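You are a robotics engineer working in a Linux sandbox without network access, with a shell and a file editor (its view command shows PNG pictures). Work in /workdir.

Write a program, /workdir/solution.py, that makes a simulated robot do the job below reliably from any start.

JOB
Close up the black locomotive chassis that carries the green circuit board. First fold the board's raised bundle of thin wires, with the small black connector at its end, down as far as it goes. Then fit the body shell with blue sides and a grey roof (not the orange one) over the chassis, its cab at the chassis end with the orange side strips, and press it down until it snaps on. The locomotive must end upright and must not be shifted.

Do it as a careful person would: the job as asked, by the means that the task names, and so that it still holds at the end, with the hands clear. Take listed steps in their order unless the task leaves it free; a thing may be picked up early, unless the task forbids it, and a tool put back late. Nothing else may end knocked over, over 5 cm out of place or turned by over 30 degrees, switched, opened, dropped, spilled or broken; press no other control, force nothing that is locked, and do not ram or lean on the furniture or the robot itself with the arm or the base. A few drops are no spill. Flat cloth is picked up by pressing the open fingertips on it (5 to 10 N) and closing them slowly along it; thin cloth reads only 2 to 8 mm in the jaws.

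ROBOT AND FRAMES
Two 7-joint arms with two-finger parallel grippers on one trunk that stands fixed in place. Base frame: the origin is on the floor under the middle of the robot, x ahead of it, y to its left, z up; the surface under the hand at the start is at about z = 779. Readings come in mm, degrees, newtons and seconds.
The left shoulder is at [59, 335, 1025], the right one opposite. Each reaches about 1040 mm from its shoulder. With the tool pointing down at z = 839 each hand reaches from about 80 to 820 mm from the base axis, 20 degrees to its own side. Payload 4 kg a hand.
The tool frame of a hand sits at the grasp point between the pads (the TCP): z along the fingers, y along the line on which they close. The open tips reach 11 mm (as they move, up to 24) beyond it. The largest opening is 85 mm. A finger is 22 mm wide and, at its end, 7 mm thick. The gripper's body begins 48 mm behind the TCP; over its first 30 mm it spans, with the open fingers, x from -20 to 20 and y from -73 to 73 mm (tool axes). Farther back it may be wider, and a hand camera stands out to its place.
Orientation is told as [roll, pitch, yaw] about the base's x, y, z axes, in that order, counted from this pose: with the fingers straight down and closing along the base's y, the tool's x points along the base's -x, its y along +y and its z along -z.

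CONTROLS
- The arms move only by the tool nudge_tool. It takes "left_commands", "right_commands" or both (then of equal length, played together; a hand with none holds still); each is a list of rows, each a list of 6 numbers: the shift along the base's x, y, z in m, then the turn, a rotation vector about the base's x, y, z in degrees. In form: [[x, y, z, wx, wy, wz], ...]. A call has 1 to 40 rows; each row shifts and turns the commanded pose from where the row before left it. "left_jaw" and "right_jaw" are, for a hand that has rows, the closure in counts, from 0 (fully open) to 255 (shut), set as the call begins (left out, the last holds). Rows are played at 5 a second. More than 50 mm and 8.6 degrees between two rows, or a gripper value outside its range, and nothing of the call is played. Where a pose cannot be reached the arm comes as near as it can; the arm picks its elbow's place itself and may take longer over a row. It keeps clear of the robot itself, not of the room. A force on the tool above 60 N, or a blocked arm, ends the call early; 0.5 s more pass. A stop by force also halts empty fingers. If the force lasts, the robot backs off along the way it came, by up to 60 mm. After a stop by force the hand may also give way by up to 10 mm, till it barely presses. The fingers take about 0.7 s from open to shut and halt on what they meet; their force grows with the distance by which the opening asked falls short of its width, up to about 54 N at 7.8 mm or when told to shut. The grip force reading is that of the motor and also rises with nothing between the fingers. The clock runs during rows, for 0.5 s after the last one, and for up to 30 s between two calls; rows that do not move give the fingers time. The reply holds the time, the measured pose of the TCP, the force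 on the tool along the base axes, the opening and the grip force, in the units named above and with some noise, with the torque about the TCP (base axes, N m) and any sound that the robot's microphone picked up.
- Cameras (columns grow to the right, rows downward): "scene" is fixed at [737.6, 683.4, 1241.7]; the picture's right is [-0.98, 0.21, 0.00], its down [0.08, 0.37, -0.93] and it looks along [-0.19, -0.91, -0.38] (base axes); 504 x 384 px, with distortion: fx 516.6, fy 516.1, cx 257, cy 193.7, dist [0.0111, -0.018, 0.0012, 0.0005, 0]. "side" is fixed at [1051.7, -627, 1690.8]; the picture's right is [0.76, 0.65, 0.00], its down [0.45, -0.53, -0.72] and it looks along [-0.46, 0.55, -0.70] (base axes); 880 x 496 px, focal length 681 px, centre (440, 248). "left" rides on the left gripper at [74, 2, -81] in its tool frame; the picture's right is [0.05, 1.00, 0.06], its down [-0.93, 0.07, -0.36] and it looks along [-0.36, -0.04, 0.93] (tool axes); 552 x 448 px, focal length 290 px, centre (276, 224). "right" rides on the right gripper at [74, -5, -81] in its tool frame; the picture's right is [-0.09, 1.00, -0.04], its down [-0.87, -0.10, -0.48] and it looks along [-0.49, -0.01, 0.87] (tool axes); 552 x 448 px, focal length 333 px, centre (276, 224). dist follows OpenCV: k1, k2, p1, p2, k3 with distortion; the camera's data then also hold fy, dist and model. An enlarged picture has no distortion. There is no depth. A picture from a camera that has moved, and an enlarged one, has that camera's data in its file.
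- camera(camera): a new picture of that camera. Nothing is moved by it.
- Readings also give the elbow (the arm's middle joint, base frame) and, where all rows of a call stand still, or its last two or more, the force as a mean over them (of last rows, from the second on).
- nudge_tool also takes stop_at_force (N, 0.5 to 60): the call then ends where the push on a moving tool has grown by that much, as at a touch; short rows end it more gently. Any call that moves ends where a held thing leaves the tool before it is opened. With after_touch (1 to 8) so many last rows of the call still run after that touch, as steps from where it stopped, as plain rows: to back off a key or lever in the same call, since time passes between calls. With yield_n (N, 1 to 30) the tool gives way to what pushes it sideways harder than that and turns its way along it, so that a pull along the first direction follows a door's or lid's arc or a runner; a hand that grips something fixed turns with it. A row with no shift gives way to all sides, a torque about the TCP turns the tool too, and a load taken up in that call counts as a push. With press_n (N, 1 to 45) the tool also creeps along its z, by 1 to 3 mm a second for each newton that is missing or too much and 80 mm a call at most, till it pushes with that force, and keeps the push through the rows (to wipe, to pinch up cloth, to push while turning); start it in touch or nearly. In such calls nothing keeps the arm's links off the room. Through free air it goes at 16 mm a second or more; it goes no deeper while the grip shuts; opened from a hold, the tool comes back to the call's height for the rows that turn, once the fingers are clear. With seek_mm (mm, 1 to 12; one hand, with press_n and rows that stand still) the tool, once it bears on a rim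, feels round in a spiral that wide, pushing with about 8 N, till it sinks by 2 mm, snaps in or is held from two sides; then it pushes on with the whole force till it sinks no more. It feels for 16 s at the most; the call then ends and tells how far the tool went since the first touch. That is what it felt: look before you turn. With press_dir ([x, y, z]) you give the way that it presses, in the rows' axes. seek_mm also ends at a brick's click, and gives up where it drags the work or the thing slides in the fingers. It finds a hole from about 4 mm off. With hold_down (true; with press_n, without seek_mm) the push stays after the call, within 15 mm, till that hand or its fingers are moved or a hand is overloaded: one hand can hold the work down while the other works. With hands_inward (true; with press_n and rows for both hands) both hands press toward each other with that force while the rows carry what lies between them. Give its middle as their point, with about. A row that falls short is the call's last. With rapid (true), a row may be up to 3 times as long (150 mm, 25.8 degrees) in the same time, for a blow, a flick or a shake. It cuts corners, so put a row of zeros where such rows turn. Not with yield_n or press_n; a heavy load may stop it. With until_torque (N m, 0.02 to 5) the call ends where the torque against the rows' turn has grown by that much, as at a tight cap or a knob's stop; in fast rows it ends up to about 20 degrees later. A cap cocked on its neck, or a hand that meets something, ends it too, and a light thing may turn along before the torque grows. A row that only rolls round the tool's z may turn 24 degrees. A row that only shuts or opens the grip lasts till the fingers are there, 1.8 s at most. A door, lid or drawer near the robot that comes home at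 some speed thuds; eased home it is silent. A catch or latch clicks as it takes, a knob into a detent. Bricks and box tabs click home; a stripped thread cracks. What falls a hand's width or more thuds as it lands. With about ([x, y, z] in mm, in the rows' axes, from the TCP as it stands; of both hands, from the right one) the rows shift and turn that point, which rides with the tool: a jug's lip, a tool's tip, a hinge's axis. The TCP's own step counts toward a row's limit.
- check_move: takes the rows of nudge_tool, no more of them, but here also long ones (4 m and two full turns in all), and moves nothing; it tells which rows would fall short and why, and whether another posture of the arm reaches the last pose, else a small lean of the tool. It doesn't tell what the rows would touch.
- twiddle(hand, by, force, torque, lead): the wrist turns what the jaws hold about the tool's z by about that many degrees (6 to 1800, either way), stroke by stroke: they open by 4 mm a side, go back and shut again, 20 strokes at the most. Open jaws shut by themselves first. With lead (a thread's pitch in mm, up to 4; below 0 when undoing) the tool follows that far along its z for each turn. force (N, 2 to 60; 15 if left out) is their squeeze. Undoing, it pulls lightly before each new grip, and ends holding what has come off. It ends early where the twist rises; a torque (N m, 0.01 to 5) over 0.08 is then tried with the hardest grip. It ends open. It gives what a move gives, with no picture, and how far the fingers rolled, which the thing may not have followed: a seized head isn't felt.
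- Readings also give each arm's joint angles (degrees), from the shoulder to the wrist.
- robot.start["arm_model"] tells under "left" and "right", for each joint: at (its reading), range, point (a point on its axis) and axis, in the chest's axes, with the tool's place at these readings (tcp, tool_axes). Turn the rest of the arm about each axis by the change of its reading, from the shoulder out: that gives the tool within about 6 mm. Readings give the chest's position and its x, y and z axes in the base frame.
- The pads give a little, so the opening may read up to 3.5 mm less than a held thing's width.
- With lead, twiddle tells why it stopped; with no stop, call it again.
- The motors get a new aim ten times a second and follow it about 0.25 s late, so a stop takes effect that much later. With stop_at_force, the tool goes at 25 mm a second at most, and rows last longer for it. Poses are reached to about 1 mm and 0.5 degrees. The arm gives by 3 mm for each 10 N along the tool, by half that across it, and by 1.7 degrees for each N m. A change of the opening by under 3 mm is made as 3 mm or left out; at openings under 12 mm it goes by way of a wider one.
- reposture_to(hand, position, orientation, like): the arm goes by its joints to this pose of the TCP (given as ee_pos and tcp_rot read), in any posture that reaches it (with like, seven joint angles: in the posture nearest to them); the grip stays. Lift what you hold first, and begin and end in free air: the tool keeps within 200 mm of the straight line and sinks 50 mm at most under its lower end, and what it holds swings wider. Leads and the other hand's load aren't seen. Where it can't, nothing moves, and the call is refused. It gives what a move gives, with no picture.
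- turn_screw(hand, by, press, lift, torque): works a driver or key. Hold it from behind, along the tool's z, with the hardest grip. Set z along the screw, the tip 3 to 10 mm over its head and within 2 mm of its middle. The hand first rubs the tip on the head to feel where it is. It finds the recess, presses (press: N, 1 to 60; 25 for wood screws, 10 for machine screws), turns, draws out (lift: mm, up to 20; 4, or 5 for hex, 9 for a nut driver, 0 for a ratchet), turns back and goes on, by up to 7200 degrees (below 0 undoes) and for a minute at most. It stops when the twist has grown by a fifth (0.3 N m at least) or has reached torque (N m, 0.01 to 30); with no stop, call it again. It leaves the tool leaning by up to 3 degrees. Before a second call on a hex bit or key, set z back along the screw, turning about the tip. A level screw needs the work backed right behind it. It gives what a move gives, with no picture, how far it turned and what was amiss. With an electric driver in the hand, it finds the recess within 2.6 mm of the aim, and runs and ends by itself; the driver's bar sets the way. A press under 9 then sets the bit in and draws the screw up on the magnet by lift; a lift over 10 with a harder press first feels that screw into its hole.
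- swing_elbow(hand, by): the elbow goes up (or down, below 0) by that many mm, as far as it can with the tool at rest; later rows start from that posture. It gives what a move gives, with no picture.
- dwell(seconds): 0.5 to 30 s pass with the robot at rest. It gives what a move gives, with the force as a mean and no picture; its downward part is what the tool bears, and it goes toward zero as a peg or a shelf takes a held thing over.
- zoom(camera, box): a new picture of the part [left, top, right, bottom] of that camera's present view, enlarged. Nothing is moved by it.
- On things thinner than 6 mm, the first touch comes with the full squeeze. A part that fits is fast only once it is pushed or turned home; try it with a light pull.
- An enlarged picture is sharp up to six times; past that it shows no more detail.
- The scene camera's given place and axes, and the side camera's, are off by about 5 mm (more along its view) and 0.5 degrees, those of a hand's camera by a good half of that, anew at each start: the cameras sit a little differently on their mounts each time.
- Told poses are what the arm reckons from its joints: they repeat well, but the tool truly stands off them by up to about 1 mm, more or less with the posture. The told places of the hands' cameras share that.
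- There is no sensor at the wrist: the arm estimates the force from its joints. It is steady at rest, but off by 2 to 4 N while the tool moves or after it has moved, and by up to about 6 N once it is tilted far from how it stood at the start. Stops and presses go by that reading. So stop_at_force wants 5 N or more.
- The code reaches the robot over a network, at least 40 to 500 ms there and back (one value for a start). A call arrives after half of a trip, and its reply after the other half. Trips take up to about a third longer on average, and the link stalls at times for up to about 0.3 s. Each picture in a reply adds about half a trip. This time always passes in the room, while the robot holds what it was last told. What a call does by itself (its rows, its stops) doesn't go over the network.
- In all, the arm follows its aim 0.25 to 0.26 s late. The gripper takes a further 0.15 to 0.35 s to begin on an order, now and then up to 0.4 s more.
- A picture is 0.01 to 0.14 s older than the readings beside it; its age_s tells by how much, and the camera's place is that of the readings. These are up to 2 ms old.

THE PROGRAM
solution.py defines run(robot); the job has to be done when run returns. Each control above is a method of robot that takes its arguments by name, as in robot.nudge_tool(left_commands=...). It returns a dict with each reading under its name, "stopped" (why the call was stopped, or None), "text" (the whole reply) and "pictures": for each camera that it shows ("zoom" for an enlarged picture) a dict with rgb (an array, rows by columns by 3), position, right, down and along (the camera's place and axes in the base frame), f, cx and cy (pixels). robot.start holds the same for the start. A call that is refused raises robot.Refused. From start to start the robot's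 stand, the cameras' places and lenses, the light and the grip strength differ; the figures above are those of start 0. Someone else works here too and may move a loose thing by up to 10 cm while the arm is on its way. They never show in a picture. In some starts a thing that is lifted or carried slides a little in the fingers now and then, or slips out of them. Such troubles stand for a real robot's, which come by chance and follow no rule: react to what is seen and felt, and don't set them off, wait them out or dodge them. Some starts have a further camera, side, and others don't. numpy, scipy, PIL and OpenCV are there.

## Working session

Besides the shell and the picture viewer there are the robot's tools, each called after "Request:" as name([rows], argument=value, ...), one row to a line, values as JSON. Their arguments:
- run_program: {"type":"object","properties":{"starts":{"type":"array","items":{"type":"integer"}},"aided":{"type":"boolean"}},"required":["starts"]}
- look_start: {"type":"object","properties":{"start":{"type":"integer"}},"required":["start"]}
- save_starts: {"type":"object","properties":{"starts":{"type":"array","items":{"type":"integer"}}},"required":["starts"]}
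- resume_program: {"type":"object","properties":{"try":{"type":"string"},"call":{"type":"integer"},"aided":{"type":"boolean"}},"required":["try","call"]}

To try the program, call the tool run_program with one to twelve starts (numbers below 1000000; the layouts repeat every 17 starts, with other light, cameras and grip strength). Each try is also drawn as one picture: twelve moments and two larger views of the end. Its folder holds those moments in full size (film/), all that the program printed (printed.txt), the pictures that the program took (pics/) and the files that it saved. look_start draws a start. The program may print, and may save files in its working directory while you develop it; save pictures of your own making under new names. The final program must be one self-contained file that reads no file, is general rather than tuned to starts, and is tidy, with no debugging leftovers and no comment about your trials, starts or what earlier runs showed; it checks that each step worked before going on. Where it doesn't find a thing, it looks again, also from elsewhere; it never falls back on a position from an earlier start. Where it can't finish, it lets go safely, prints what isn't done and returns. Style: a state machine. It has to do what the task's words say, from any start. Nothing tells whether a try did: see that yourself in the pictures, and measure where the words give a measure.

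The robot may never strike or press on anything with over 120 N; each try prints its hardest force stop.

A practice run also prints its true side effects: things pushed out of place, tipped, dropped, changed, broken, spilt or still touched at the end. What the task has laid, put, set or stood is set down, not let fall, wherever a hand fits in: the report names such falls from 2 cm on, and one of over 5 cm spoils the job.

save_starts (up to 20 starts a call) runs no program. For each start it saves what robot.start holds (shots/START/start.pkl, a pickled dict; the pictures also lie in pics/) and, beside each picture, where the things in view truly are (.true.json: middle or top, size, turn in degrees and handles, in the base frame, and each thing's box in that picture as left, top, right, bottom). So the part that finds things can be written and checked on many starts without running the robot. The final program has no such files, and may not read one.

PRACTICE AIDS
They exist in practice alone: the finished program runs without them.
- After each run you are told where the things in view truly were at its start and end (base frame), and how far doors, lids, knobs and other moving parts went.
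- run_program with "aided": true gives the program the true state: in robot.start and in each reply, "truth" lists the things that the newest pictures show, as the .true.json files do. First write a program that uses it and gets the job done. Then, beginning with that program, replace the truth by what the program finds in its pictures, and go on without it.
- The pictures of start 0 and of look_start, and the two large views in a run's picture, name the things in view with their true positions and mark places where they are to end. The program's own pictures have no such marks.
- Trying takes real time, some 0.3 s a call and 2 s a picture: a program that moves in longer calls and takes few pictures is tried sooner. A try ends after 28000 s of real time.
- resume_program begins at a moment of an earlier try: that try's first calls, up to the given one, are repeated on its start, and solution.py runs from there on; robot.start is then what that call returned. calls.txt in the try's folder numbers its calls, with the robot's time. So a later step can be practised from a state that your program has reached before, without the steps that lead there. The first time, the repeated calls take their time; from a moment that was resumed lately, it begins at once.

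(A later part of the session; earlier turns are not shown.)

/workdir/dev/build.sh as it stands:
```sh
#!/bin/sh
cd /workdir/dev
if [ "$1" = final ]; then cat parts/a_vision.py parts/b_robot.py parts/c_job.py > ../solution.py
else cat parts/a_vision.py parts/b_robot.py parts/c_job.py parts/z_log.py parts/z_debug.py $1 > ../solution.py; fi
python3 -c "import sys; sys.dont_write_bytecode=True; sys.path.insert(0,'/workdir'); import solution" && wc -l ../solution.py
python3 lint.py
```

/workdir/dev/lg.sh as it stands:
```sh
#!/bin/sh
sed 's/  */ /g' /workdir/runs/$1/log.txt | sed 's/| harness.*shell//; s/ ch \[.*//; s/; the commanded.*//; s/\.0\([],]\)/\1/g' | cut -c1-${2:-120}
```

```bash
cd /workdir && dev/lg.sh 039_start32 170 | head -150; ls runs | tail -20
```

```text
== GET_READY t 0.0 shot 1  [455, -12, 789] -72.0 0
== FIND_CHASSIS t 12.8 shot 1  [455, -12, 789] -72.0 0
 search 0.52@[635, 78, 809] 0.52@[635, 78, 809] 0.41@[562, 293, 830] 0.41@[889, -139, 802] 0.41@[564, 281, 833]
 measure CHASSIS 17 [-1.75 -2.61 -1.08 0.32 -0.35 2.06]
== SURVEY_CHASSIS t 14.9 shot 6  [455, -12, 789] -72.0 0
 measure CHASSIS 17 [-1.13 -0.36 -0.17 -0.14 -0.30 0.13]
 calib [ 0.33 0.50 0.14 -0.20 -0.17 -0.21] [ 639.28 75.36 809.99 0.00 0.00 106.12] 1.0
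 measure CHASSIS 17 [ 1.31 0.55 -0.43 -0.06 0.05 -0.01]
 calib [ 0.16 -1.10 1.76 -0.25 -0.14 -0.19] [ 639.45 75.48 807.83 0.00 0.00 106.13] 1.6
 measure CHASSIS 16 [-1.33 -0.93 2.04 -0.18 -0.01 0.06]
 calib [-0.66 -0.03 2.75 -0.26 0.07 -0.32] [ 640.81 75.74 808.21 0.00 0.00 106.34] 1.8
== CHECK_HARNESS t 38.5 shot 15  [455, -12, 789] -72.0 0
 measure CHASSIS 9 [-0.22 0.15 0.46 -0.01 0.00 0.06]
 harness angle -41.5
== FOLD_HARNESS t 42.8 shot 16  [455, -12, 789] -72.0 0
 mv True [52.32 -1.91 43.65] [-1.39 -0.11 -1.30]
 mv True [57.63 -1.55 34.33] [ 0.01 -0.32 -1.40]
 mv True [57.36 -2.10 24.53] [-0.22 -1.81 -0.50]
== CHECK_HARNESS t 51.6 shot 16  [455, -12, 789] -72.0 0
 measure CHASSIS 9 [ 0.02 -0.00 -0.02 -0.00 0.01 -0.02]
 harness angle -91.0
== FOLD_HARNESS t 52.8 shot 17  [455, -12, 789] -72.0 0
 mv True [57.58 -2.13 28.35] [-0.58 1.21 -1.70]
 mv True [56.42 -1.38 21.95] [-0.91 -0.25 -0.80]
== CHECK_HARNESS t 59.8 shot 17  [455, -12, 789] -72.0 0
 measure CHASSIS 9 [ 0.04 -0.01 0.05 -0.01 0.02 -0.01]
 harness angle -96.5
== FOLD_HARNESS t 61.0 shot 18  [455, -12, 789] -72.0 0
 mv True [57.36 -1.64 26.30] [-0.35 -0.84 0.10]
 mv True [55.70 -2.20 21.70] [-0.84 0.35 0.70]
== CHECK_HARNESS t 68.0 shot 18  [455, -12, 789] -72.0 0
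 measure CHASSIS 9 [ 0.02 -0.02 -0.03 -0.01 0.00 -0.04]
 harness angle -98.0
== FIND_SHELL t 69.3 shot 19  [455, -12, 789] -72.0 0
 search 0.68@[453, -11, 769] 0.68@[454, -12, 767] 0.61@[465, -22, 755] 0.31@[443, -6, 797] 0.24@[241, 156, 770]
 measure SHELL 8 [-1.48 -0.67 -0.71 -0.03 0.02 0.39]
== PICK_SHELL t 74.0 shot 22  [455, -12, 789] -72.0 0
 measure SHELL 5 [ 0.45 1.11 0.52 -0.00 -0.01 0.06]
 measure SHELL 5 [-0.05 -0.11 0.14 0.00 -0.00 -0.07]
 !! stopped in row 4 (left hand): the held thing left the tool
A move of the left hand ended early: stopped in row 4 (left hand): the held thing left the tool
== FIND_SHELL t 101.3 shot 24  [455, -15, 789] -73.0 0
 search 0.73@[455, -15, 767] 0.72@[454, -15, 767] 0.72@[454, -15, 767] 0.29@[381, -62, 790] 0.20@[365, 9, 762]
 measure SHELL 8 [-0.97 -0.81 -1.25 -0.01 0.01 -0.21]
== PICK_SHELL t 105.3 shot 27  [455, -15, 789] -73.0 0
 measure SHELL 5 [ 0.39 0.67 1.11 -0.00 -0.00 -0.05]
 measure SHELL 5 [-0.35 0.05 0.01 -0.00 -0.00 -0.10]
== SIGHT_SEAT t 130.2 shot 29  [455, -15, 868] -72.0 0
 measure SHELL 5 [-0.99 0.55 -3.11 -0.00 2.83 0.11]
 held True 22.8 18.6 [-0.99 0.55 -3.11 -0.00 2.83 0.11] vs seat [67.34 85.19 42.43 -0.01 2.83 0.28]
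 measure CHASSIS 15 [ 0.05 -0.08 -0.12 -0.01 -0.09 -0.05]
== LOWER_SHELL t 135.1 shot 33  [593, 61, 865] -74.0 2
 !! stopped in row 4 (left hand): the held thing left the tool
A move of the left hand ended early: stopped in row 4 (left hand): the held thing left the tool
== FIND_SHELL t 138.7 shot 33  [593, 61, 865] -74.0 2
 search 0.35@[593, 61, 760] 0.33@[405, 391, 788] 0.25@[264, 97, 789] 0.23@[309, -25, 792] 0.22@[463, 103, 775]
 search 0.71@[588, 55, 755] 0.70@[590, 55, 753] 0.70@[587, 56, 755] 0.70@[589, 55, 753] 0.51@[569, 353, 765]
 identify 0.72 [ 583.34 54.50 765.68] -90
 measure None 7 [-1.68 -2.88 -2.45 0.30 -0.18 1.65]
== STAND_SHELL_UP t 168.1 shot 37  [580, 54, 786] -67.0 90
 su True [ 582.80 52.40 878.80] 56.8 0.1 [ 1.50 -0.20 0.10] [580, 54, 786] -67.0 90 
 su True [ 581.80 52.30 839.20] 56.8 0.2 [ 0.30 0.20 0.60] [580, 54, 786] -67.0 90 
 su True [ 581.90 52.70 809.10] 57.2 0.4 [ 0.90 -0.30 1.20] [580, 54, 786] -67.0 90 
 su True [ 582.70 53.30 811.60] 33.2 17.8 [ 1.90 1.30 4.80] [581, 54, 786] -66.0 90 
 su True [ 581.70 52.60 824.00] 33.2 18.7 [ 0.30 -0.80 0.00] [580, 53, 799] -67.0 90 
 su True [462.20 -10.90 816.80] 33.2 18.0 [ 1.90 2.40 -1.50] [443, -17, 801] -72.0 40 
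 su True [461.40 -10.30 807.30] 33.2 17.8 [ 0.60 3.00 4.10] [442, -16, 792] -72.0 40 
 su True [461.40 -10.30 807.40] 38.4 0.1 [ 1.50 1.80 -0.70] [427, -22, 786] -70.0 90 
 su True [ 497.20 1.40 809.40] 38.4 0.0 [ 0.70 0.90 -0.30] [427, -22, 786] -70.0 90 
 su True [ 498.30 1.50 809.40] 48.4 0.0 [ 0.50 0.50 -0.40] [427, -22, 786] -70.0 90 
== FIND_SHELL t 196.3 shot 37  [427, -22, 786] -70.0 90
 search 0.42@[471, -146, 762] 0.41@[766, 157, 763] 0.38@[392, -39, 774] 0.28@[587, -41, 783] 0.22@[299, 102, 796]
 measure SHELL 0 [ 0.00 0.00 0.00 -0.00 -0.00 0.00]
 measure SHELL 2 [-1.16 -0.65 -0.68 -0.00 -0.01 5.08]
 search 0.86@[419, -30, 757] 0.86@[418, -29, 759] 0.81@[409, -15, 790] 0.69@[837, 219, 759] 0.69@[837, 219, 759]
 identify 0.79 [428.60 -20.98 769.96] -90
 measure None 8 [-1.12 -1.78 -1.26 -0.32 -0.58 2.05]
== STAND_SHELL_UP t 229.6 shot 45  [427, -22, 786] -70.0 90
 su True [430.20 -22.80 878.50] 57.2 0.0 [ 1.30 -0.70 0.30] [427, -22, 786] -70.0 90 
 su True [428.80 -23.00 839.10] 57.2 0.0 [ 1.10 -0.60 -0.30] [427, -22, 786] -70.0 90 
 su True [429.30 -23.10 808.40] 57.2 0.0 [ 0.30 -0.10 -0.30] [427, -22, 786] -70.0 90 
 su True [429.20 -23.10 808.60] 33.2 18.5 [ 0.90 -0.10 -0.30] [427, -22, 786] -70.0 90 
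 su True [429.40 -23.60 823.90] 33.2 18.2 [ 1.20 -0.30 -1.10] [428, -23, 802] -70.0 90 
 su True [462.00 -10.50 816.30] 33.2 18.0 [ 1.00 1.30 -0.80] [445, -16, 803] -72.0 40 
 su True [462.20 -10.30 805.40] 33.2 17.6 [ 1.30 2.20 3.60] [445, -16, 792] -72.0 40 
 su True [462.10 -10.40 804.90] 38.0 0.1 [ 1.70 2.10 2.30] [443, -16, 792] -72.0 45 
 su True [ 497.70 2.10 809.10] 38.4 0.1 [ 2.30 1.20 0.00] [458, -11, 789] -72.0 0 
 su True [ 497.80 2.00 809.90] 48.4 0.1 [ 3.10 2.20 -0.50] [458, -11, 789] -72.0 0 
== FIND_SHELL t 257.8 shot 45  [458, -11, 789] -72.0 0
 search 0.77@[458, -10, 768] 0.76@[457, -10, 769] 0.76@[458, -10, 768] 0.76@[458, -10, 768] 0.27@[349, 24, 774]
 measure SHELL 8 [-0.99 -0.83 -1.01 0.01 0.02 -0.34]
== PICK_SHELL t 263.4 shot 48  [458, -11, 789] -72.0 0
 measure SHELL 5 [ 0.04 0.84 0.98 -0.00 -0.00 -0.04]
 measure SHELL 5 [-0.20 -0.12 0.01 -0.00 -0.00 -0.11]
== SIGHT_SEAT t 288.9 shot 50  [458, -12, 869] -72.0 0
 measure SHELL 5 [-0.42 0.17 0.75 0.00 -0.12 -0.09]
 held True 22.8 18.3 [-0.42 0.17 0.75 0.00 -0.12 -0.09] vs seat [68.08 84.43 46.31 0.18 -0.22 -0.25]
 measure CHASSIS 15 [-0.18 0.38 -0.06 -0.01 -0.05 -0.08]
== LOWER_SHELL t 293.9 shot 54  [592, 62, 867] -74.0 0
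 measure SHELL 5 [ 0.33 0.34 0.07 -0.00 0.01 -0.02]
 held True 22.8 18.2 [-0.09 0.50 0.82 -0.00 -0.11 -0.12] vs seat [ 0.73 0.99 41.82 -0.09 -0.01 -0.17]
 settled [-0.19 0.85 34.23 -0.09 -0.11 -0.17]
 mv True [ 0.05 0.58 11.83 -0.09 -0.11 -0.17] [-2.30 -0.37 -0.70]
== SEAT_SHELL t 306.7 shot 55  [640, 75, 837] -74.0 0
 mv True [-0.20 0.63 9.52 -0.09 -0.01 -0.17] [-1.53 -0.60 -0.90]
 mv True [-0.20 0.43 1.53 -0.09 -0.11 -0.27] [-0.12 0.66 2.00]
 measure SHELL 5 [-0.01 -0.08 -0.49 -0.00 0.04 0.13]
 held True 22.8 18.3 [-0.10 0.43 0.33 -0.00 -0.07 0.01] vs seat [-0.21 0.35 1.04 -0.09 -0.07 -0.14]
== CHECK_FIT t 313.6 shot 56  [640, 75, 827] -74.0 0
 measure CHASSIS 14 [-0.03 0.16 -0.15 0.01 0.02 0.13]
 measure SHELL 6 [-0.60 0.04 -1.13 -0.01 0.02 0.02]
== PRESS_SHELL t 317.3 shot 60  [640, 75, 827] -74.0 0
 pr True [63.81 -0.00 73.76] [-1.28 -0.46 -0.30]
 pr True [63.88 -0.13 44.06] [-0.20 -0.67 -1.30]
 pR True [-63.59 -0.06 74.17] [-1.38 0.61 -1.20]
 pR True [-64.06 -0.24 44.37] [ 0.60 -0.80 -1.20]
 pr True [64.04 -0.32 33.46] [-0.14 -0.48 1.90]
 !! stopped in row 5 (right hand): the force on the tool changed by as much as was asked
 pR False [-64.60 -0.34 34.07] [-0.25 0.91 1.10]
 pR True [-64.29 -0.64 32.78] [-0.89 0.16 3.40]
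 !! heard: snap
 pr True [64.11 -0.44 32.86] [ 0.62 0.34 4.20]
 pr True [64.20 -0.47 33.06] [-0.06 -0.19 1.90]
 pR True [-64.10 -0.65 32.58] [-0.22 0.69 1.90]
 pr True [63.81 -1.05 34.16] [ 0.07 -0.12 -0.60]
 pR True [-64.10 -0.65 32.48] [-0.24 0.59 2.00]
 pr True [64.16 -0.94 64.36] [-1.62 -0.57 -2.50]
 pR True [-64.56 -0.82 62.08] [ 0.24 0.45 -0.40]
 pR True [-387.82 448.10 267.33] [ 1.49 -1.69 1.00]
== CHECK_FIT t 346.3 shot 60  [641, 75, 826] -74.0 0
 measure CHASSIS 14 [ 0.16 -0.50 -0.01 0.01 -0.02 -0.01]
 measure SHELL 6 [-0.81 -0.06 -2.31 -0.01 0.03 0.04]
== WITHDRAW t 349.9 shot 64  [641, 75, 826] -74.0 0
 pR True [-387.93 448.10 267.26] [ 1.79 -2.09 -1.10]
end  [641, 75, 826] -74.0 0
036_start1003
036_start1004
036_start1005
036_start1006
036_start1007
036_start1008
036_start1009
036_start1010
036_start1011
037_start1006
037_start1007
037_start1010
037_start1011
038_start1007
039_start1003
039_start1007
039_start1009
039_start23
039_start32
039_start6
```

```bash
cd /workdir && dev/build.sh final && cp solution.py dev/final_v3.py && cp -r dev/parts dev/parts_v3 && md5sum solution.py
```

```text
1008 ../solution.py
undefined: set() set() set()
unused: set() long: []
abaff58f2ee940e92ac495513352e52d  solution.py
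```

Request:
run_program(starts=[2000,2001,2002,2003,2004,2005,2006,2007,2008,2009,2010,2011], aided=false)

```text
start 2000: the program ran to its end; ended at 232 s after 209 calls; force stops 0; side effects: none; picture: runs/040_start2000/film.png
truly, at the start (base frame, mm): wire harness middle [661.0, 134.0, 841.0], turned to -40.0 degrees (shut -100.0, open 0.0); locomotive chassis middle [676.0, 85.0, 810.0], turned -71.0 degrees; harness socket middle [658.0, 146.0, 847.0], turned to -25.0 degrees (shut -25.0, open 90.0); steel probe middle [563.0, 96.0, 773.0], turned -86.0 degrees; front truck middle [654.0, 151.0, 797.0], turned to -0.0 degrees (shut 0.0, open 4.0); five-pin plug middle [693.0, 140.0, 829.0], turned -54.0 degrees; roller stand middle [650.0, 163.0, 780.0], turned -71.0 degrees; headlight lead middle [717.0, 152.0, 839.0]; sound decoder middle [675.0, 87.0, 830.0], turned -71.0 degrees; roller stand middle [659.0, 134.0, 780.0], turned -71.0 degrees; motor flywheel middle [674.0, 90.0, 815.0], turned to 0.0 degrees (shut 0.0, open 360.0); rear lamp lead middle [724.0, 131.0, 833.0]; speaker lead middle [730.0, 130.0, 835.0]; locomotive shell middle [733.0, 135.0, 835.0], turned -73.0 degrees; blue spare shell middle [495.0, -19.0, 788.0], turned -81.0 degrees; track cleaning block middle [620.0, 457.0, 780.0], turned -101.0 degrees
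truly, at the end (base frame, mm): wire harness middle [662.0, 132.0, 831.0], turned to -98.7 degrees (shut -100.0, open 0.0); locomotive chassis middle [676.0, 85.0, 810.0], turned -72.0 degrees; harness socket middle [659.0, 144.0, 824.0], turned to -25.9 degrees (shut -25.0, open 90.0); steel probe middle [563.0, 96.0, 773.0], turned -86.0 degrees; five-pin plug middle [693.0, 140.0, 829.0], turned -54.0 degrees; sound decoder middle [675.0, 88.0, 830.0], turned -72.0 degrees; front truck middle [654.0, 151.0, 797.0], turned to -0.0 degrees (shut 0.0, open 4.0); blue spare shell middle [676.0, 86.0, 826.0], turned -71.0 degrees; motor flywheel middle [674.0, 90.0, 815.0], turned to 16.9 degrees (shut 0.0, open 360.0); roller stand middle [650.0, 163.0, 780.0], turned -71.0 degrees; rear lamp lead middle [724.0, 131.0, 833.0]; speaker lead middle [730.0, 130.0, 835.0]; locomotive shell middle [733.0, 135.0, 835.0], turned -73.0 degrees; kitchen scale middle [452.0, -617.0, 779.0], turned -85.0 degrees; wedge foam cradle middle [721.0, 132.0, 796.0]; kitchen scale tare button middle [371.0, -679.0, 790.0], slid to -0.0 (shut 0.0, open 2.0)
truly, parts that move: wire harness turns from -100 (shut) to 0 (open) degrees: -40 at the start, -99.2 to -40 on the way, -98.7 at the end; harness socket turns from -25 (shut) to 90 (open) degrees: -25 at the start, -27.6 to -25 on the way, -25.9 at the end; front truck turns from 0 (shut) to 4 (open) degrees: -0 at the start, -0.1 to -0 on the way, -0 at the end; motor flywheel turns from 0 (shut) to 360 (open) degrees: 0 at the start, -4.8 to 16.9 on the way, 16.9 at the end; rear truck swivel turns from 0 (shut) to 9 (open) degrees: -0 at the start, -0 to 0.4 on the way, 0.4 at the end; rear truck turns from 0 (shut) to 4 (open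) degrees: 0 at the start, -0.1 to 0 on the way, 0 at the end; rear truck leading wheelset turns from 0 (shut) to 360 (open) degrees: 0 at the start, -0.3 to 1.2 on the way, 1.2 at the end; rear coupler turns from 0 (shut) to 18 (open) degrees: 0 at the start, 0 to 0 on the way, 0 at the end

start 2001: the program ran to its end; ended at 161 s after 115 calls; force stops 0; side effects: none; picture: runs/040_start2001/film.png
truly, at the start (base frame, mm): locomotive chassis middle [656.0, 171.0, 813.0], turned -70.0 degrees; blue spare shell middle [479.0, 83.0, 791.0], turned -66.0 degrees; steel probe middle [537.0, 140.0, 776.0], turned -50.0 degrees; harness socket middle [637.0, 232.0, 850.0], turned to -25.0 degrees (shut -25.0, open 90.0); sound decoder middle [655.0, 174.0, 833.0], turned -70.0 degrees; rear truck middle [678.0, 111.0, 800.0], turned to 0.0 degrees (shut 0.0, open 4.0); motor flywheel middle [655.0, 176.0, 818.0], turned to 0.0 degrees (shut 0.0, open 360.0); front truck middle [633.0, 236.0, 800.0], turned to -0.0 degrees (shut 0.0, open 4.0); five-pin plug middle [672.0, 227.0, 832.0], turned -53.0 degrees; roller stand middle [682.0, 98.0, 783.0], turned -70.0 degrees; roller stand middle [629.0, 248.0, 783.0], turned -70.0 degrees; roller stand middle [672.0, 128.0, 783.0], turned -70.0 degrees; track cleaning block middle [621.0, 521.0, 783.0], turned -65.0 degrees; red track feeder middle [519.0, 606.0, 783.0]; roller stand middle [639.0, 220.0, 783.0], turned -70.0 degrees; speaker lead middle [709.0, 217.0, 838.0]
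truly, at the end (base frame, mm): locomotive chassis middle [657.0, 171.0, 813.0], turned -70.0 degrees; sound decoder middle [656.0, 174.0, 833.0], turned -70.0 degrees; blue spare shell middle [656.0, 172.0, 829.0], turned -70.0 degrees; steel probe middle [537.0, 140.0, 776.0], turned -50.0 degrees; motor flywheel middle [655.0, 176.0, 818.0], turned to 1.9 degrees (shut 0.0, open 360.0); front truck middle [633.0, 237.0, 800.0], turned to -0.0 degrees (shut 0.0, open 4.0); kitchen scale middle [447.0, -535.0, 782.0], turned -84.0 degrees; speaker lead middle [709.0, 217.0, 838.0]; kitchen scale tare button middle [368.0, -599.0, 793.0], slid to -0.0 (shut 0.0, open 2.0); locomotive shell middle [712.0, 223.0, 838.0], turned -72.0 degrees; roller stand middle [629.0, 249.0, 783.0], turned -70.0 degrees; rear truck leading wheelset middle [672.0, 128.0, 795.0], turned to 0.1 degrees (shut 0.0, open 360.0); rear truck middle [678.0, 111.0, 800.0], turned to 0.0 degrees (shut 0.0, open 4.0); third stand left roller middle [671.0, 131.0, 787.0], turned to 0.4 degrees (shut 0.0, open 360.0); third stand right roller middle [673.0, 125.0, 787.0], turned to 0.7 degrees (shut 0.0, open 360.0); wedge foam cradle middle [701.0, 219.0, 799.0]
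truly, parts that move: harness socket turns from -25 (shut) to 90 (open) degrees: -25 at the start, -25.9 to -20.8 on the way, -20.8 at the end; rear truck turns from 0 (shut) to 4 (open) degrees: 0 at the start, -0.1 to 0.1 on the way, 0 at the end; motor flywheel turns from 0 (shut) to 360 (open) degrees: 0 at the start, 0 to 1.9 on the way, 1.9 at the end; front truck turns from 0 (shut) to 4 (open) degrees: -0 at the start, -0.1 to 0.1 on the way, -0 at the end; wire harness turns from -100 (shut) to 0 (open) degrees: -40 at the start, -101.1 to -40 on the way, -100.6 at the end; rear truck swivel turns from 0 (shut) to 9 (open) degrees: -0 at the start, -0 to -0 on the way, 0 at the end; orange motor lead turns from 0 (shut) to 40 (open) degrees: 0 at the start, 0 to 0 on the way, 0 at the end; rear coupler turns from 0 (shut) to 18 (open) degrees: 0 at the start, 0 to 0 on the way, 0 at the end

start 2002: the program ran to its end; ended at 200 s after 113 calls; force stops 0; side effects: none; picture: runs/040_start2002/film.png
truly, at the start (base frame, mm): wire harness middle [647.0, 190.0, 842.0], turned to -40.0 degrees (shut -100.0, open 0.0); locomotive chassis middle [663.0, 141.0, 811.0], turned -70.0 degrees; blue spare shell middle [488.0, 39.0, 789.0], turned -50.0 degrees; harness socket middle [643.0, 202.0, 848.0], turned to -25.0 degrees (shut -25.0, open 90.0); front truck middle [639.0, 206.0, 799.0], turned to -0.0 degrees (shut 0.0, open 4.0); steel probe middle [551.0, 112.0, 774.0], turned -93.0 degrees; five-pin plug middle [678.0, 197.0, 830.0], turned -52.0 degrees; headlight lead middle [702.0, 211.0, 840.0]; sound decoder middle [662.0, 144.0, 831.0], turned -70.0 degrees; roller stand middle [634.0, 218.0, 781.0], turned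 -70.0 degrees; rear coupler middle [700.0, 41.0, 799.0], turned to 0.0 degrees (shut 0.0, open 18.0); rear truck middle [685.0, 81.0, 798.0], turned to 0.0 degrees (shut 0.0, open 4.0); motor flywheel middle [661.0, 146.0, 816.0], turned to 0.0 degrees (shut 0.0, open 360.0); rear lamp lead middle [710.0, 189.0, 834.0]; roller stand middle [645.0, 190.0, 781.0], turned -70.0 degrees; speaker lead middle [716.0, 188.0, 836.0]
truly, at the end (base frame, mm): locomotive chassis middle [663.0, 142.0, 811.0], turned -70.0 degrees; harness socket middle [644.0, 200.0, 825.0], turned to -24.6 degrees (shut -25.0, open 90.0); sound decoder middle [662.0, 144.0, 831.0], turned -70.0 degrees; blue spare shell middle [663.0, 143.0, 827.0], turned -70.0 degrees; five-pin plug middle [678.0, 197.0, 829.0], turned -53.0 degrees; steel probe middle [551.0, 112.0, 774.0], turned -93.0 degrees; front truck middle [639.0, 207.0, 799.0], turned to -0.0 degrees (shut 0.0, open 4.0); motor flywheel middle [661.0, 146.0, 816.0], turned to -1.4 degrees (shut 0.0, open 360.0); headlight lead middle [702.0, 211.0, 840.0]; rear lamp lead middle [710.0, 189.0, 834.0]; speaker lead middle [716.0, 188.0, 836.0]; roller stand middle [634.0, 219.0, 781.0], turned -70.0 degrees; locomotive shell middle [718.0, 194.0, 836.0], turned -71.0 degrees; roller stand middle [645.0, 190.0, 781.0], turned -70.0 degrees; kitchen scale middle [463.0, -567.0, 781.0], turned -83.0 degrees; kitchen scale tare button middle [385.0, -632.0, 791.0], slid to -0.0 (shut 0.0, open 2.0)
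truly, parts that move: wire harness turns from -100 (shut) to 0 (open) degrees: -40 at the start, -99.2 to -40 on the way, -99.2 at the end; harness socket turns from -25 (shut) to 90 (open) degrees: -25 at the start, -25 to -24.6 on the way, -24.6 at the end; front truck turns from 0 (shut) to 4 (open) degrees: -0 at the start, -0.1 to 0.1 on the way, -0 at the end; rear coupler turns from 0 (shut) to 18 (open) degrees: 0 at the start, 0 to 0 on the way, 0 at the end; rear truck turns from 0 (shut) to 4 (open) degrees: 0 at the start, -0.1 to 0.1 on the way, 0 at the end; motor flywheel turns from 0 (shut) to 360 (open) degrees: 0 at the start, -1.4 to 1.8 on the way, -1.4 at the end; kitchen scale tare button slides from 0 (shut) to 2 (open) mm: -0 at the start, -0 to -0 on the way, -0 at the end; rear truck swivel turns from 0 (shut) to 9 (open) degrees: -0 at the start, -0 to -0 on the way, -0 at the end

start 2003: the program ran to its end; ended at 199 s after 129 calls; force stops 0; side effects: none; picture: runs/040_start2003/film.png
truly, at the start (base frame, mm): wire harness middle [721.0, 26.0, 855.0], turned to -40.0 degrees (shut -100.0, open 0.0); locomotive chassis middle [726.0, -25.0, 824.0], turned -83.0 degrees; blue spare shell middle [525.0, -70.0, 802.0], turned -66.0 degrees; rear coupler middle [738.0, -131.0, 812.0], turned to 0.0 degrees (shut 0.0, open 18.0); rear truck swivel middle [733.0, -86.0, 815.0], turned to -0.0 degrees (shut 0.0, open 9.0); rear truck middle [733.0, -89.0, 811.0], turned to 0.0 degrees (shut 0.0, open 4.0); sound decoder middle [725.0, -22.0, 844.0], turned -83.0 degrees; harness socket middle [720.0, 39.0, 861.0], turned to -25.0 degrees (shut -25.0, open 90.0); steel probe middle [635.0, 1.0, 787.0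], turned -116.0 degrees; roller stand middle [735.0, -102.0, 794.0], turned -83.0 degrees; motor flywheel middle [725.0, -20.0, 829.0], turned to 0.0 degrees (shut 0.0, open 360.0); roller stand middle [731.0, -71.0, 794.0], turned -83.0 degrees; front truck swivel middle [718.0, 41.0, 815.0], turned to -0.0 degrees (shut 0.0, open 9.0); front truck middle [717.0, 44.0, 811.0], turned to -0.0 degrees (shut 0.0, open 4.0); roller stand middle [716.0, 56.0, 794.0], turned -83.0 degrees; boxed speaker middle [805.0, -51.0, 842.0], turned -84.0 degrees
truly, at the end (base frame, mm): wire harness middle [722.0, 24.0, 845.0], turned to -99.1 degrees (shut -100.0, open 0.0); locomotive chassis middle [726.0, -25.0, 824.0], turned -83.0 degrees; kitchen scale middle [365.0, -667.0, 793.0], turned -97.0 degrees; harness socket middle [721.0, 36.0, 838.0], turned to -24.8 degrees (shut -25.0, open 90.0); steel probe middle [635.0, 1.0, 787.0], turned -116.0 degrees; front truck swivel middle [718.0, 42.0, 815.0], turned to -0.2 degrees (shut 0.0, open 9.0); front truck middle [717.0, 44.0, 811.0], turned to -0.0 degrees (shut 0.0, open 4.0); roller stand middle [716.0, 57.0, 794.0], turned -83.0 degrees; kitchen scale tare button middle [273.0, -712.0, 804.0], slid to -0.0 (shut 0.0, open 2.0); five-pin plug middle [753.0, 25.0, 842.0], turned -67.0 degrees; sound decoder middle [725.0, -22.0, 844.0], turned -83.0 degrees; blue spare shell middle [726.0, -24.0, 840.0], turned -83.0 degrees; motor flywheel middle [725.0, -20.0, 829.0], turned to 2.0 degrees (shut 0.0, open 360.0); roller stand middle [719.0, 26.0, 794.0], turned -83.0 degrees; red track feeder middle [688.0, 430.0, 794.0]; rear lamp lead middle [782.0, 10.0, 847.0]
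truly, parts that move: wire harness turns from -100 (shut) to 0 (open) degrees: -40 at the start, -99.5 to -40 on the way, -99.1 at the end; rear coupler turns from 0 (shut) to 18 (open) degrees: 0 at the start, 0 to 0 on the way, 0 at the end; rear truck swivel turns from 0 (shut) to 9 (open) degrees: -0 at the start, -0.3 to -0 on the way, -0.2 at the end; rear truck turns from 0 (shut) to 4 (open) degrees: 0 at the start, -0.1 to 0.1 on the way, 0 at the end; harness socket turns from -25 (shut) to 90 (open) degrees: -25 at the start, -25 to -24.8 on the way, -24.8 at the end; motor flywheel turns from 0 (shut) to 360 (open) degrees: 0 at the start, 0 to 2.1 on the way, 2 at the end; front truck swivel turns from 0 (shut) to 9 (open) degrees: -0 at the start, -0.3 to -0 on the way, -0.2 at the end; front truck turns from 0 (shut) to 4 (open) degrees: -0 at the start, -0.1 to 0.1 on the way, -0 at the end

start 2004: the program ran to its end; ended at 214 s after 133 calls; force stops 0; side effects: none; picture: runs/040_start2004/film.png
truly, at the start (base frame, mm): wire harness middle [629.0, 124.0, 841.0], turned to -40.0 degrees (shut -100.0, open 0.0); locomotive chassis middle [641.0, 74.0, 811.0], turned -74.0 degrees; blue spare shell middle [455.0, -12.0, 789.0], turned -72.0 degrees; steel probe middle [541.0, 26.0, 774.0], turned -88.0 degrees; sound decoder middle [640.0, 77.0, 831.0], turned -74.0 degrees; rear truck swivel middle [658.0, 15.0, 801.0], turned to -0.0 degrees (shut 0.0, open 9.0); rear coupler middle [671.0, -28.0, 798.0], turned to 0.0 degrees (shut 0.0, open 18.0); motor flywheel middle [640.0, 79.0, 815.0], turned to 0.0 degrees (shut 0.0, open 360.0); rear truck middle [659.0, 13.0, 797.0], turned to 0.0 degrees (shut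 0.0, open 4.0); harness socket middle [626.0, 136.0, 848.0], turned to -25.0 degrees (shut -25.0, open 90.0); roller stand middle [662.0, 0.0, 780.0], turned -74.0 degrees; roller stand middle [654.0, 30.0, 780.0], turned -74.0 degrees; five-pin plug middle [661.0, 129.0, 829.0], turned -57.0 degrees; front truck swivel middle [622.0, 139.0, 801.0], turned to -0.0 degrees (shut 0.0, open 9.0); front truck middle [622.0, 141.0, 798.0], turned to -0.0 degrees (shut 0.0, open 4.0); boxed speaker middle [724.0, 61.0, 829.0], turned -75.0 degrees
truly, at the end (base frame, mm): wire harness middle [629.0, 123.0, 832.0], turned to -99.3 degrees (shut -100.0, open 0.0); locomotive chassis middle [641.0, 76.0, 811.0], turned -74.0 degrees; harness socket middle [626.0, 135.0, 824.0], turned to -24.1 degrees (shut -25.0, open 90.0); five-pin plug middle [661.0, 129.0, 829.0], turned -57.0 degrees; front truck swivel middle [622.0, 140.0, 801.0], turned to 0.0 degrees (shut 0.0, open 9.0); sound decoder middle [640.0, 78.0, 831.0], turned -74.0 degrees; front truck middle [622.0, 142.0, 798.0], turned to -0.0 degrees (shut 0.0, open 4.0); blue spare shell middle [641.0, 77.0, 826.0], turned -74.0 degrees; motor flywheel middle [639.0, 81.0, 815.0], turned to 3.7 degrees (shut 0.0, open 360.0); rear lamp lead middle [691.0, 118.0, 834.0]; roller stand middle [618.0, 155.0, 780.0], turned -74.0 degrees; speaker lead middle [697.0, 117.0, 835.0]; locomotive shell middle [700.0, 122.0, 835.0], turned -75.0 degrees; steel probe middle [541.0, 26.0, 774.0], turned -88.0 degrees; roller stand middle [627.0, 125.0, 780.0], turned -74.0 degrees; kitchen scale middle [388.0, -617.0, 780.0], turned -87.0 degrees
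truly, parts that move: wire harness turns from -100 (shut) to 0 (open) degrees: -40 at the start, -99.6 to -40 on the way, -99.3 at the end; rear truck swivel turns from 0 (shut) to 9 (open) degrees: -0 at the start, -0.1 to 0.1 on the way, 0 at the end; rear coupler turns from 0 (shut) to 18 (open) degrees: 0 at the start, 0 to 0 on the way, 0 at the end; motor flywheel turns from 0 (shut) to 360 (open) degrees: 0 at the start, 0 to 3.7 on the way, 3.7 at the end; rear truck turns from 0 (shut) to 4 (open) degrees: 0 at the start, -0.1 to 0.1 on the way, 0 at the end; harness socket turns from -25 (shut) to 90 (open) degrees: -25 at the start, -35.8 to -24.1 on the way, -24.1 at the end; front truck swivel turns from 0 (shut) to 9 (open) degrees: -0 at the start, -0.1 to 0.1 on the way, 0 at the end; front truck turns from 0 (shut) to 4 (open) degrees: -0 at the start, -0.1 to 0.1 on the way, -0 at the end
A move of the left hand ended early: stopped in row 4 (left hand): the held thing left the tool; the commanded pose is now the measured one

start 2005: the program ran to its end; ended at 170 s after 107 calls; force stops 0; side effects: none; picture: runs/040_start2005/film.png
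truly, at the start (base frame, mm): wire harness middle [626.0, 128.0, 856.0], turned to -40.0 degrees (shut -100.0, open 0.0); locomotive chassis middle [638.0, 79.0, 825.0], turned -74.0 degrees; blue spare shell middle [444.0, -18.0, 803.0], turned -74.0 degrees; harness socket middle [623.0, 141.0, 862.0], turned to -25.0 degrees (shut -25.0, open 90.0); track cleaning block middle [589.0, 434.0, 795.0], turned -105.0 degrees; front truck swivel middle [620.0, 143.0, 816.0], turned to -0.0 degrees (shut 0.0, open 9.0); rear truck swivel middle [655.0, 20.0, 816.0], turned to -0.0 degrees (shut 0.0, open 9.0); sound decoder middle [637.0, 82.0, 845.0], turned -74.0 degrees; front truck middle [619.0, 146.0, 812.0], turned to -0.0 degrees (shut 0.0, open 4.0); rear truck middle [656.0, 17.0, 812.0], turned to 0.0 degrees (shut 0.0, open 4.0); red track feeder middle [531.0, 522.0, 795.0]; five-pin plug middle [658.0, 133.0, 843.0], turned -57.0 degrees; headlight lead middle [682.0, 145.0, 854.0]; steel probe middle [554.0, 105.0, 788.0], turned -105.0 degrees; black track feeder middle [546.0, 525.0, 795.0]; roller stand middle [616.0, 158.0, 794.0], turned -74.0 degrees
truly, at the end (base frame, mm): locomotive chassis middle [638.0, 79.0, 825.0], turned -74.0 degrees; five-pin plug middle [658.0, 133.0, 843.0], turned -57.0 degrees; sound decoder middle [638.0, 82.0, 845.0], turned -74.0 degrees; front truck middle [619.0, 146.0, 812.0], turned to -0.0 degrees (shut 0.0, open 4.0); headlight lead middle [682.0, 145.0, 854.0]; blue spare shell middle [638.0, 80.0, 840.0], turned -74.0 degrees; steel probe middle [554.0, 105.0, 788.0], turned -105.0 degrees; motor flywheel middle [637.0, 84.0, 829.0], turned to 0.6 degrees (shut 0.0, open 360.0); roller stand middle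 [616.0, 158.0, 794.0], turned -74.0 degrees; speaker lead middle [694.0, 121.0, 850.0]; locomotive shell middle [698.0, 127.0, 850.0], turned -76.0 degrees; roller stand middle [624.0, 129.0, 794.0], turned -74.0 degrees; kitchen scale middle [381.0, -611.0, 794.0], turned -88.0 degrees; wedge foam cradle middle [686.0, 124.0, 811.0]; rear truck leading wheelset middle [651.0, 35.0, 807.0], turned to 0.0 degrees (shut 0.0, open 360.0); boxed speaker middle [721.0, 65.0, 843.0], turned -76.0 degrees
truly, parts that move: wire harness turns from -100 (shut) to 0 (open) degrees: -40 at the start, -98.7 to -40 on the way, -98.7 at the end; harness socket turns from -25 (shut) to 90 (open) degrees: -25 at the start, -26.2 to -25 on the way, -26.2 at the end; front truck swivel turns from 0 (shut) to 9 (open) degrees: -0 at the start, -0.1 to -0 on the way, -0 at the end; rear truck swivel turns from 0 (shut) to 9 (open) degrees: -0 at the start, -0 to -0 on the way, -0 at the end; front truck turns from 0 (shut) to 4 (open) degrees: -0 at the start, -0.1 to -0 on the way, -0 at the end; rear truck turns from 0 (shut) to 4 (open) degrees: 0 at the start, -0.1 to 0.1 on the way, 0 at the end; kitchen scale tare button slides from 0 (shut) to 2 (open) mm: -0 at the start, -0 to -0 on the way, -0 at the end; motor flywheel turns from 0 (shut) to 360 (open) degrees: 0 at the start, 0 to 0.6 on the way, 0.6 at the end

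start 2006: the program ran to its end; ended at 148 s after 105 calls; force stops 0; side effects: none; picture: runs/040_start2006/film.png
truly, at the start (base frame, mm): wire harness middle [736.0, 63.0, 849.0], turned to -40.0 degrees (shut -100.0, open 0.0); locomotive chassis middle [749.0, 14.0, 819.0], turned -72.0 degrees; blue spare shell middle [574.0, -80.0, 797.0], turned -83.0 degrees; red track feeder middle [625.0, 453.0, 789.0]; black track feeder middle [640.0, 456.0, 789.0]; harness socket middle [732.0, 75.0, 856.0], turned to -25.0 degrees (shut -25.0, open 90.0); track cleaning block middle [737.0, 375.0, 789.0], turned -121.0 degrees; front truck middle [728.0, 80.0, 806.0], turned to -0.0 degrees (shut 0.0, open 4.0); roller stand middle [724.0, 92.0, 788.0], turned -72.0 degrees; five-pin plug middle [767.0, 69.0, 837.0], turned -55.0 degrees; throttle speed knob middle [644.0, 560.0, 834.0], turned to 0.0 degrees (shut 0.0, open 270.0); headlight lead middle [791.0, 81.0, 848.0]; sound decoder middle [749.0, 16.0, 839.0], turned -72.0 degrees; motor flywheel middle [748.0, 19.0, 823.0], turned to 0.0 degrees (shut 0.0, open 360.0); steel probe middle [675.0, -39.0, 782.0], turned -81.0 degrees; rear lamp lead middle [798.0, 59.0, 842.0]
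truly, at the end (base frame, mm): locomotive chassis middle [750.0, 14.0, 819.0], turned -72.0 degrees; harness socket middle [733.0, 73.0, 832.0], turned to -25.1 degrees (shut -25.0, open 90.0); front truck middle [728.0, 80.0, 806.0], turned to -0.0 degrees (shut 0.0, open 4.0); roller stand middle [724.0, 92.0, 788.0], turned -72.0 degrees; five-pin plug middle [767.0, 69.0, 837.0], turned -56.0 degrees; sound decoder middle [749.0, 17.0, 839.0], turned -72.0 degrees; blue spare shell middle [750.0, 15.0, 834.0], turned -72.0 degrees; red track feeder middle [625.0, 453.0, 789.0]; roller stand middle [734.0, 63.0, 788.0], turned -72.0 degrees; motor flywheel middle [748.0, 19.0, 823.0], turned to -0.0 degrees (shut 0.0, open 360.0); steel probe middle [675.0, -39.0, 782.0], turned -81.0 degrees; black track feeder middle [640.0, 456.0, 789.0]; rear lamp lead middle [799.0, 60.0, 842.0]; track cleaning block middle [737.0, 375.0, 789.0], turned -121.0 degrees; speaker lead middle [805.0, 59.0, 843.0]; locomotive shell middle [808.0, 64.0, 843.0], turned -73.0 degrees
truly, parts that move: wire harness turns from -100 (shut) to 0 (open) degrees: -40 at the start, -101.5 to -40 on the way, -99 at the end; harness socket turns from -25 (shut) to 90 (open) degrees: -25 at the start, -28.1 to -19.6 on the way, -25.1 at the end; front truck turns from 0 (shut) to 4 (open) degrees: -0 at the start, -0 to -0 on the way, -0 at the end; throttle speed knob turns from 0 (shut) to 270 (open) degrees: 0 at the start, 0 to 0 on the way, 0 at the end; motor flywheel turns from 0 (shut) to 360 (open) degrees: 0 at the start, 0 to 0 on the way, -0 at the end; rear truck swivel turns from 0 (shut) to 9 (open) degrees: -0 at the start, -0 to 0.1 on the way, -0 at the end; rear truck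 turns from 0 (shut) to 4 (open) degrees: 0 at the start, 0 to 0 on the way, 0 at the end; orange motor lead turns from 0 (shut) to 40 (open) degrees: 0 at the start, 0 to 0 on the way, 0 at the end

start 2007: the program ran to its end; ended at 180 s after 112 calls; force stops 0; side effects: none; picture: runs/040_start2007/film.png
truly, at the start (base frame, mm): wire harness middle [643.0, 89.0, 845.0], turned to -40.0 degrees (shut -100.0, open 0.0); locomotive chassis middle [650.0, 38.0, 814.0], turned -80.0 degrees; harness socket middle [641.0, 102.0, 851.0], turned to -25.0 degrees (shut -25.0, open 90.0); blue spare shell middle [453.0, -21.0, 792.0], turned -96.0 degrees; front truck middle [638.0, 107.0, 801.0], turned to -0.0 degrees (shut 0.0, open 4.0); five-pin plug middle [675.0, 90.0, 833.0], turned -63.0 degrees; steel probe middle [539.0, -22.0, 777.0], turned -117.0 degrees; roller stand middle [636.0, 119.0, 784.0], turned -80.0 degrees; sound decoder middle [650.0, 41.0, 834.0], turned -80.0 degrees; roller stand middle [641.0, 89.0, 784.0], turned -80.0 degrees; rear truck swivel middle [661.0, -22.0, 805.0], turned to -0.0 degrees (shut 0.0, open 9.0); rear coupler middle [669.0, -67.0, 802.0], turned to 0.0 degrees (shut 0.0, open 18.0); motor flywheel middle [649.0, 43.0, 819.0], turned to 0.0 degrees (shut 0.0, open 360.0); track cleaning block middle [687.0, 397.0, 784.0], turned -51.0 degrees; rear lamp lead middle [705.0, 77.0, 837.0]; rear truck middle [661.0, -25.0, 801.0], turned to 0.0 degrees (shut 0.0, open 4.0)
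truly, at the end (base frame, mm): wire harness middle [644.0, 87.0, 835.0], turned to -101.3 degrees (shut -100.0, open 0.0); locomotive chassis middle [651.0, 38.0, 814.0], turned -80.0 degrees; harness socket middle [642.0, 99.0, 827.0], turned to -18.3 degrees (shut -25.0, open 90.0); front truck middle [638.0, 107.0, 801.0], turned to -0.0 degrees (shut 0.0, open 4.0); five-pin plug middle [675.0, 90.0, 832.0], turned -64.0 degrees; sound decoder middle [650.0, 41.0, 834.0], turned -80.0 degrees; blue spare shell middle [650.0, 40.0, 830.0], turned -80.0 degrees; roller stand middle [636.0, 119.0, 784.0], turned -80.0 degrees; motor flywheel middle [650.0, 44.0, 819.0], turned to -0.0 degrees (shut 0.0, open 360.0); kitchen scale middle [327.0, -623.0, 783.0], turned -93.0 degrees; rear lamp lead middle [705.0, 77.0, 837.0]; speaker lead middle [711.0, 75.0, 839.0]; roller stand middle [641.0, 89.0, 784.0], turned -80.0 degrees; locomotive shell middle [715.0, 80.0, 839.0], turned -81.0 degrees; steel probe middle [539.0, -22.0, 777.0], turned -117.0 degrees; wedge foam cradle middle [703.0, 79.0, 800.0]
truly, parts that move: wire harness turns from -100 (shut) to 0 (open) degrees: -40 at the start, -101.3 to -40 on the way, -101.3 at the end; harness socket turns from -25 (shut) to 90 (open) degrees: -25 at the start, -25.5 to -18.3 on the way, -18.3 at the end; front truck turns from 0 (shut) to 4 (open) degrees: -0 at the start, -0 to 0.1 on the way, -0 at the end; rear truck swivel turns from 0 (shut) to 9 (open) degrees: -0 at the start, -0 to -0 on the way, -0 at the end; rear coupler turns from 0 (shut) to 18 (open) degrees: 0 at the start, 0 to 0 on the way, 0 at the end; motor flywheel turns from 0 (shut) to 360 (open) degrees: 0 at the start, 0 to 0 on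 the way, -0 at the end; rear truck turns from 0 (shut) to 4 (open) degrees: 0 at the start, 0 to 0.1 on the way, 0 at the end; orange motor lead turns from 0 (shut) to 40 (open) degrees: 0 at the start, 0 to 0 on the way, 0 at the end

start 2008: the program ran to its end; ended at 169 s after 126 calls; force stops 0; side effects: none; picture: runs/040_start2008/film.png
truly, at the start (base frame, mm): wire harness middle [634.0, 87.0, 852.0], turned to -40.0 degrees (shut -100.0, open 0.0); locomotive chassis middle [645.0, 38.0, 821.0], turned -75.0 degrees; harness socket middle [631.0, 100.0, 858.0], turned to -25.0 degrees (shut -25.0, open 90.0); blue spare shell middle [462.0, -35.0, 799.0], turned -80.0 degrees; front truck middle [627.0, 105.0, 809.0], turned to -0.0 degrees (shut 0.0, open 4.0); five-pin plug middle [666.0, 92.0, 840.0], turned -58.0 degrees; roller stand middle [624.0, 117.0, 791.0], turned -75.0 degrees; sound decoder middle [645.0, 41.0, 841.0], turned -75.0 degrees; steel probe middle [563.0, 40.0, 784.0], turned -53.0 degrees; rear lamp lead middle [697.0, 81.0, 844.0]; motor flywheel middle [644.0, 43.0, 826.0], turned to 0.0 degrees (shut 0.0, open 360.0); roller stand middle [632.0, 88.0, 791.0], turned -75.0 degrees; locomotive shell middle [705.0, 85.0, 846.0], turned -76.0 degrees; track cleaning block middle [630.0, 381.0, 792.0], turned -93.0 degrees; wedge foam cradle middle [694.0, 82.0, 807.0]; rear coupler middle [673.0, -66.0, 809.0], turned to 0.0 degrees (shut 0.0, open 18.0)
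truly, at the end (base frame, mm): locomotive chassis middle [645.0, 38.0, 821.0], turned -75.0 degrees; harness socket middle [632.0, 98.0, 835.0], turned to -25.6 degrees (shut -25.0, open 90.0); five-pin plug middle [666.0, 92.0, 839.0], turned -58.0 degrees; front truck middle [627.0, 105.0, 809.0], turned to -0.0 degrees (shut 0.0, open 4.0); sound decoder middle [645.0, 41.0, 841.0], turned -75.0 degrees; blue spare shell middle [645.0, 39.0, 837.0], turned -74.0 degrees; steel probe middle [563.0, 40.0, 784.0], turned -53.0 degrees; roller stand middle [624.0, 117.0, 791.0], turned -75.0 degrees; motor flywheel middle [644.0, 43.0, 826.0], turned to 6.4 degrees (shut 0.0, open 360.0); rear lamp lead middle [697.0, 81.0, 844.0]; speaker lead middle [703.0, 80.0, 846.0]; locomotive shell middle [706.0, 85.0, 846.0], turned -76.0 degrees; roller stand middle [632.0, 88.0, 791.0], turned -75.0 degrees; kitchen scale middle [381.0, -649.0, 791.0], turned -88.0 degrees; wedge foam cradle middle [694.0, 82.0, 807.0]; track cleaning block middle [630.0, 381.0, 792.0], turned -93.0 degrees
truly, parts that move: wire harness turns from -100 (shut) to 0 (open) degrees: -40 at the start, -99.4 to -40 on the way, -98.8 at the end; harness socket turns from -25 (shut) to 90 (open) degrees: -25 at the start, -25.6 to -24.8 on the way, -25.6 at the end; front truck turns from 0 (shut) to 4 (open) degrees: -0 at the start, -0.1 to 0.1 on the way, -0 at the end; motor flywheel turns from 0 (shut) to 360 (open) degrees: 0 at the start, 0 to 6.4 on the way, 6.4 at the end; rear coupler turns from 0 (shut) to 18 (open) degrees: 0 at the start, 0 to 0 on the way, -0 at the end; rear truck swivel turns from 0 (shut) to 9 (open) degrees: -0 at the start, -0.4 to -0 on the way, -0.1 at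 the end; rear truck turns from 0 (shut) to 4 (open) degrees: 0 at the start, -0.1 to 0.1 on the way, 0 at the end; front truck swivel turns from 0 (shut) to 9 (open) degrees: -0 at the start, -0 to -0 on the way, 0 at the end

start 2009: the program ran to its end; ended at 193 s after 119 calls; force stops 0; side effects: none; picture: runs/040_start2009/film.png
truly, at the start (base frame, mm): wire harness middle [661.0, 68.0, 853.0], turned to -40.0 degrees (shut -100.0, open 0.0); locomotive chassis middle [669.0, 17.0, 822.0], turned -79.0 degrees; blue spare shell middle [474.0, -39.0, 800.0], turned -96.0 degrees; harness socket middle [659.0, 80.0, 859.0], turned to -25.0 degrees (shut -25.0, open 90.0); steel probe middle [570.0, -6.0, 785.0], turned -70.0 degrees; rear coupler middle [689.0, -88.0, 810.0], turned to 0.0 degrees (shut 0.0, open 18.0); sound decoder middle [668.0, 20.0, 842.0], turned -79.0 degrees; rear truck swivel middle [680.0, -43.0, 813.0], turned to -0.0 degrees (shut 0.0, open 9.0); rear truck middle [681.0, -46.0, 809.0], turned to 0.0 degrees (shut 0.0, open 4.0); rear truck trailing wheelset middle [683.0, -59.0, 804.0], turned to 0.0 degrees (shut 0.0, open 360.0); front truck leading wheelset middle [653.0, 98.0, 804.0], turned to -0.0 degrees (shut 0.0, open 360.0); front truck middle [655.0, 86.0, 810.0], turned to -0.0 degrees (shut 0.0, open 4.0); motor flywheel middle [668.0, 22.0, 827.0], turned to 0.0 degrees (shut 0.0, open 360.0); roller stand middle [683.0, -59.0, 792.0], turned -79.0 degrees; five-pin plug middle [693.0, 70.0, 841.0], turned -62.0 degrees; roller stand middle [653.0, 98.0, 792.0], turned -79.0 degrees
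truly, at the end (base frame, mm): wire harness middle [662.0, 66.0, 843.0], turned to -102.9 degrees (shut -100.0, open 0.0); locomotive chassis middle [669.0, 17.0, 822.0], turned -79.0 degrees; harness socket middle [660.0, 78.0, 835.0], turned to -13.8 degrees (shut -25.0, open 90.0); front truck leading wheelset middle [653.0, 98.0, 804.0], turned to 0.1 degrees (shut 0.0, open 360.0); front truck middle [656.0, 86.0, 810.0], turned to -0.0 degrees (shut 0.0, open 4.0); five-pin plug middle [693.0, 70.0, 840.0], turned -63.0 degrees; sound decoder middle [668.0, 20.0, 842.0], turned -79.0 degrees; blue spare shell middle [669.0, 19.0, 838.0], turned -79.0 degrees; steel probe middle [570.0, -6.0, 785.0], turned -70.0 degrees; roller stand middle [653.0, 98.0, 792.0], turned -79.0 degrees; front truck trailing wheelset middle [659.0, 68.0, 804.0], turned to 0.1 degrees (shut 0.0, open 360.0); motor flywheel middle [668.0, 23.0, 827.0], turned to 0.9 degrees (shut 0.0, open 360.0); kitchen scale middle [354.0, -648.0, 792.0], turned -93.0 degrees; roller stand middle [659.0, 68.0, 792.0], turned -79.0 degrees; rear lamp lead middle [723.0, 57.0, 845.0]; speaker lead middle [729.0, 55.0, 847.0]
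truly, parts that move: wire harness turns from -100 (shut) to 0 (open) degrees: -40 at the start, -103 to -40 on the way, -102.9 at the end; harness socket turns from -25 (shut) to 90 (open) degrees: -25 at the start, -26.4 to -13.8 on the way, -13.8 at the end; rear coupler turns from 0 (shut) to 18 (open) degrees: 0 at the start, 0 to 0 on the way, 0 at the end; rear truck swivel turns from 0 (shut) to 9 (open) degrees: -0 at the start, -0.1 to 0.2 on the way, 0.2 at the end; rear truck turns from 0 (shut) to 4 (open) degrees: 0 at the start, -0.1 to 0.1 on the way, 0 at the end; rear truck trailing wheelset turns from 0 (shut) to 360 (open) degrees: 0 at the start, 0 to 0.3 on the way, 0.1 at the end; front truck leading wheelset turns from 0 (shut) to 360 (open) degrees: -0 at the start, -0 to 0.3 on the way, 0.1 at the end; front truck turns from 0 (shut) to 4 (open) degrees: -0 at the start, -0.2 to -0 on the way, -0 at the end

start 2010: the program ran to its end; ended at 170 s after 120 calls; force stops 0; side effects: none; picture: runs/040_start2010/film.png
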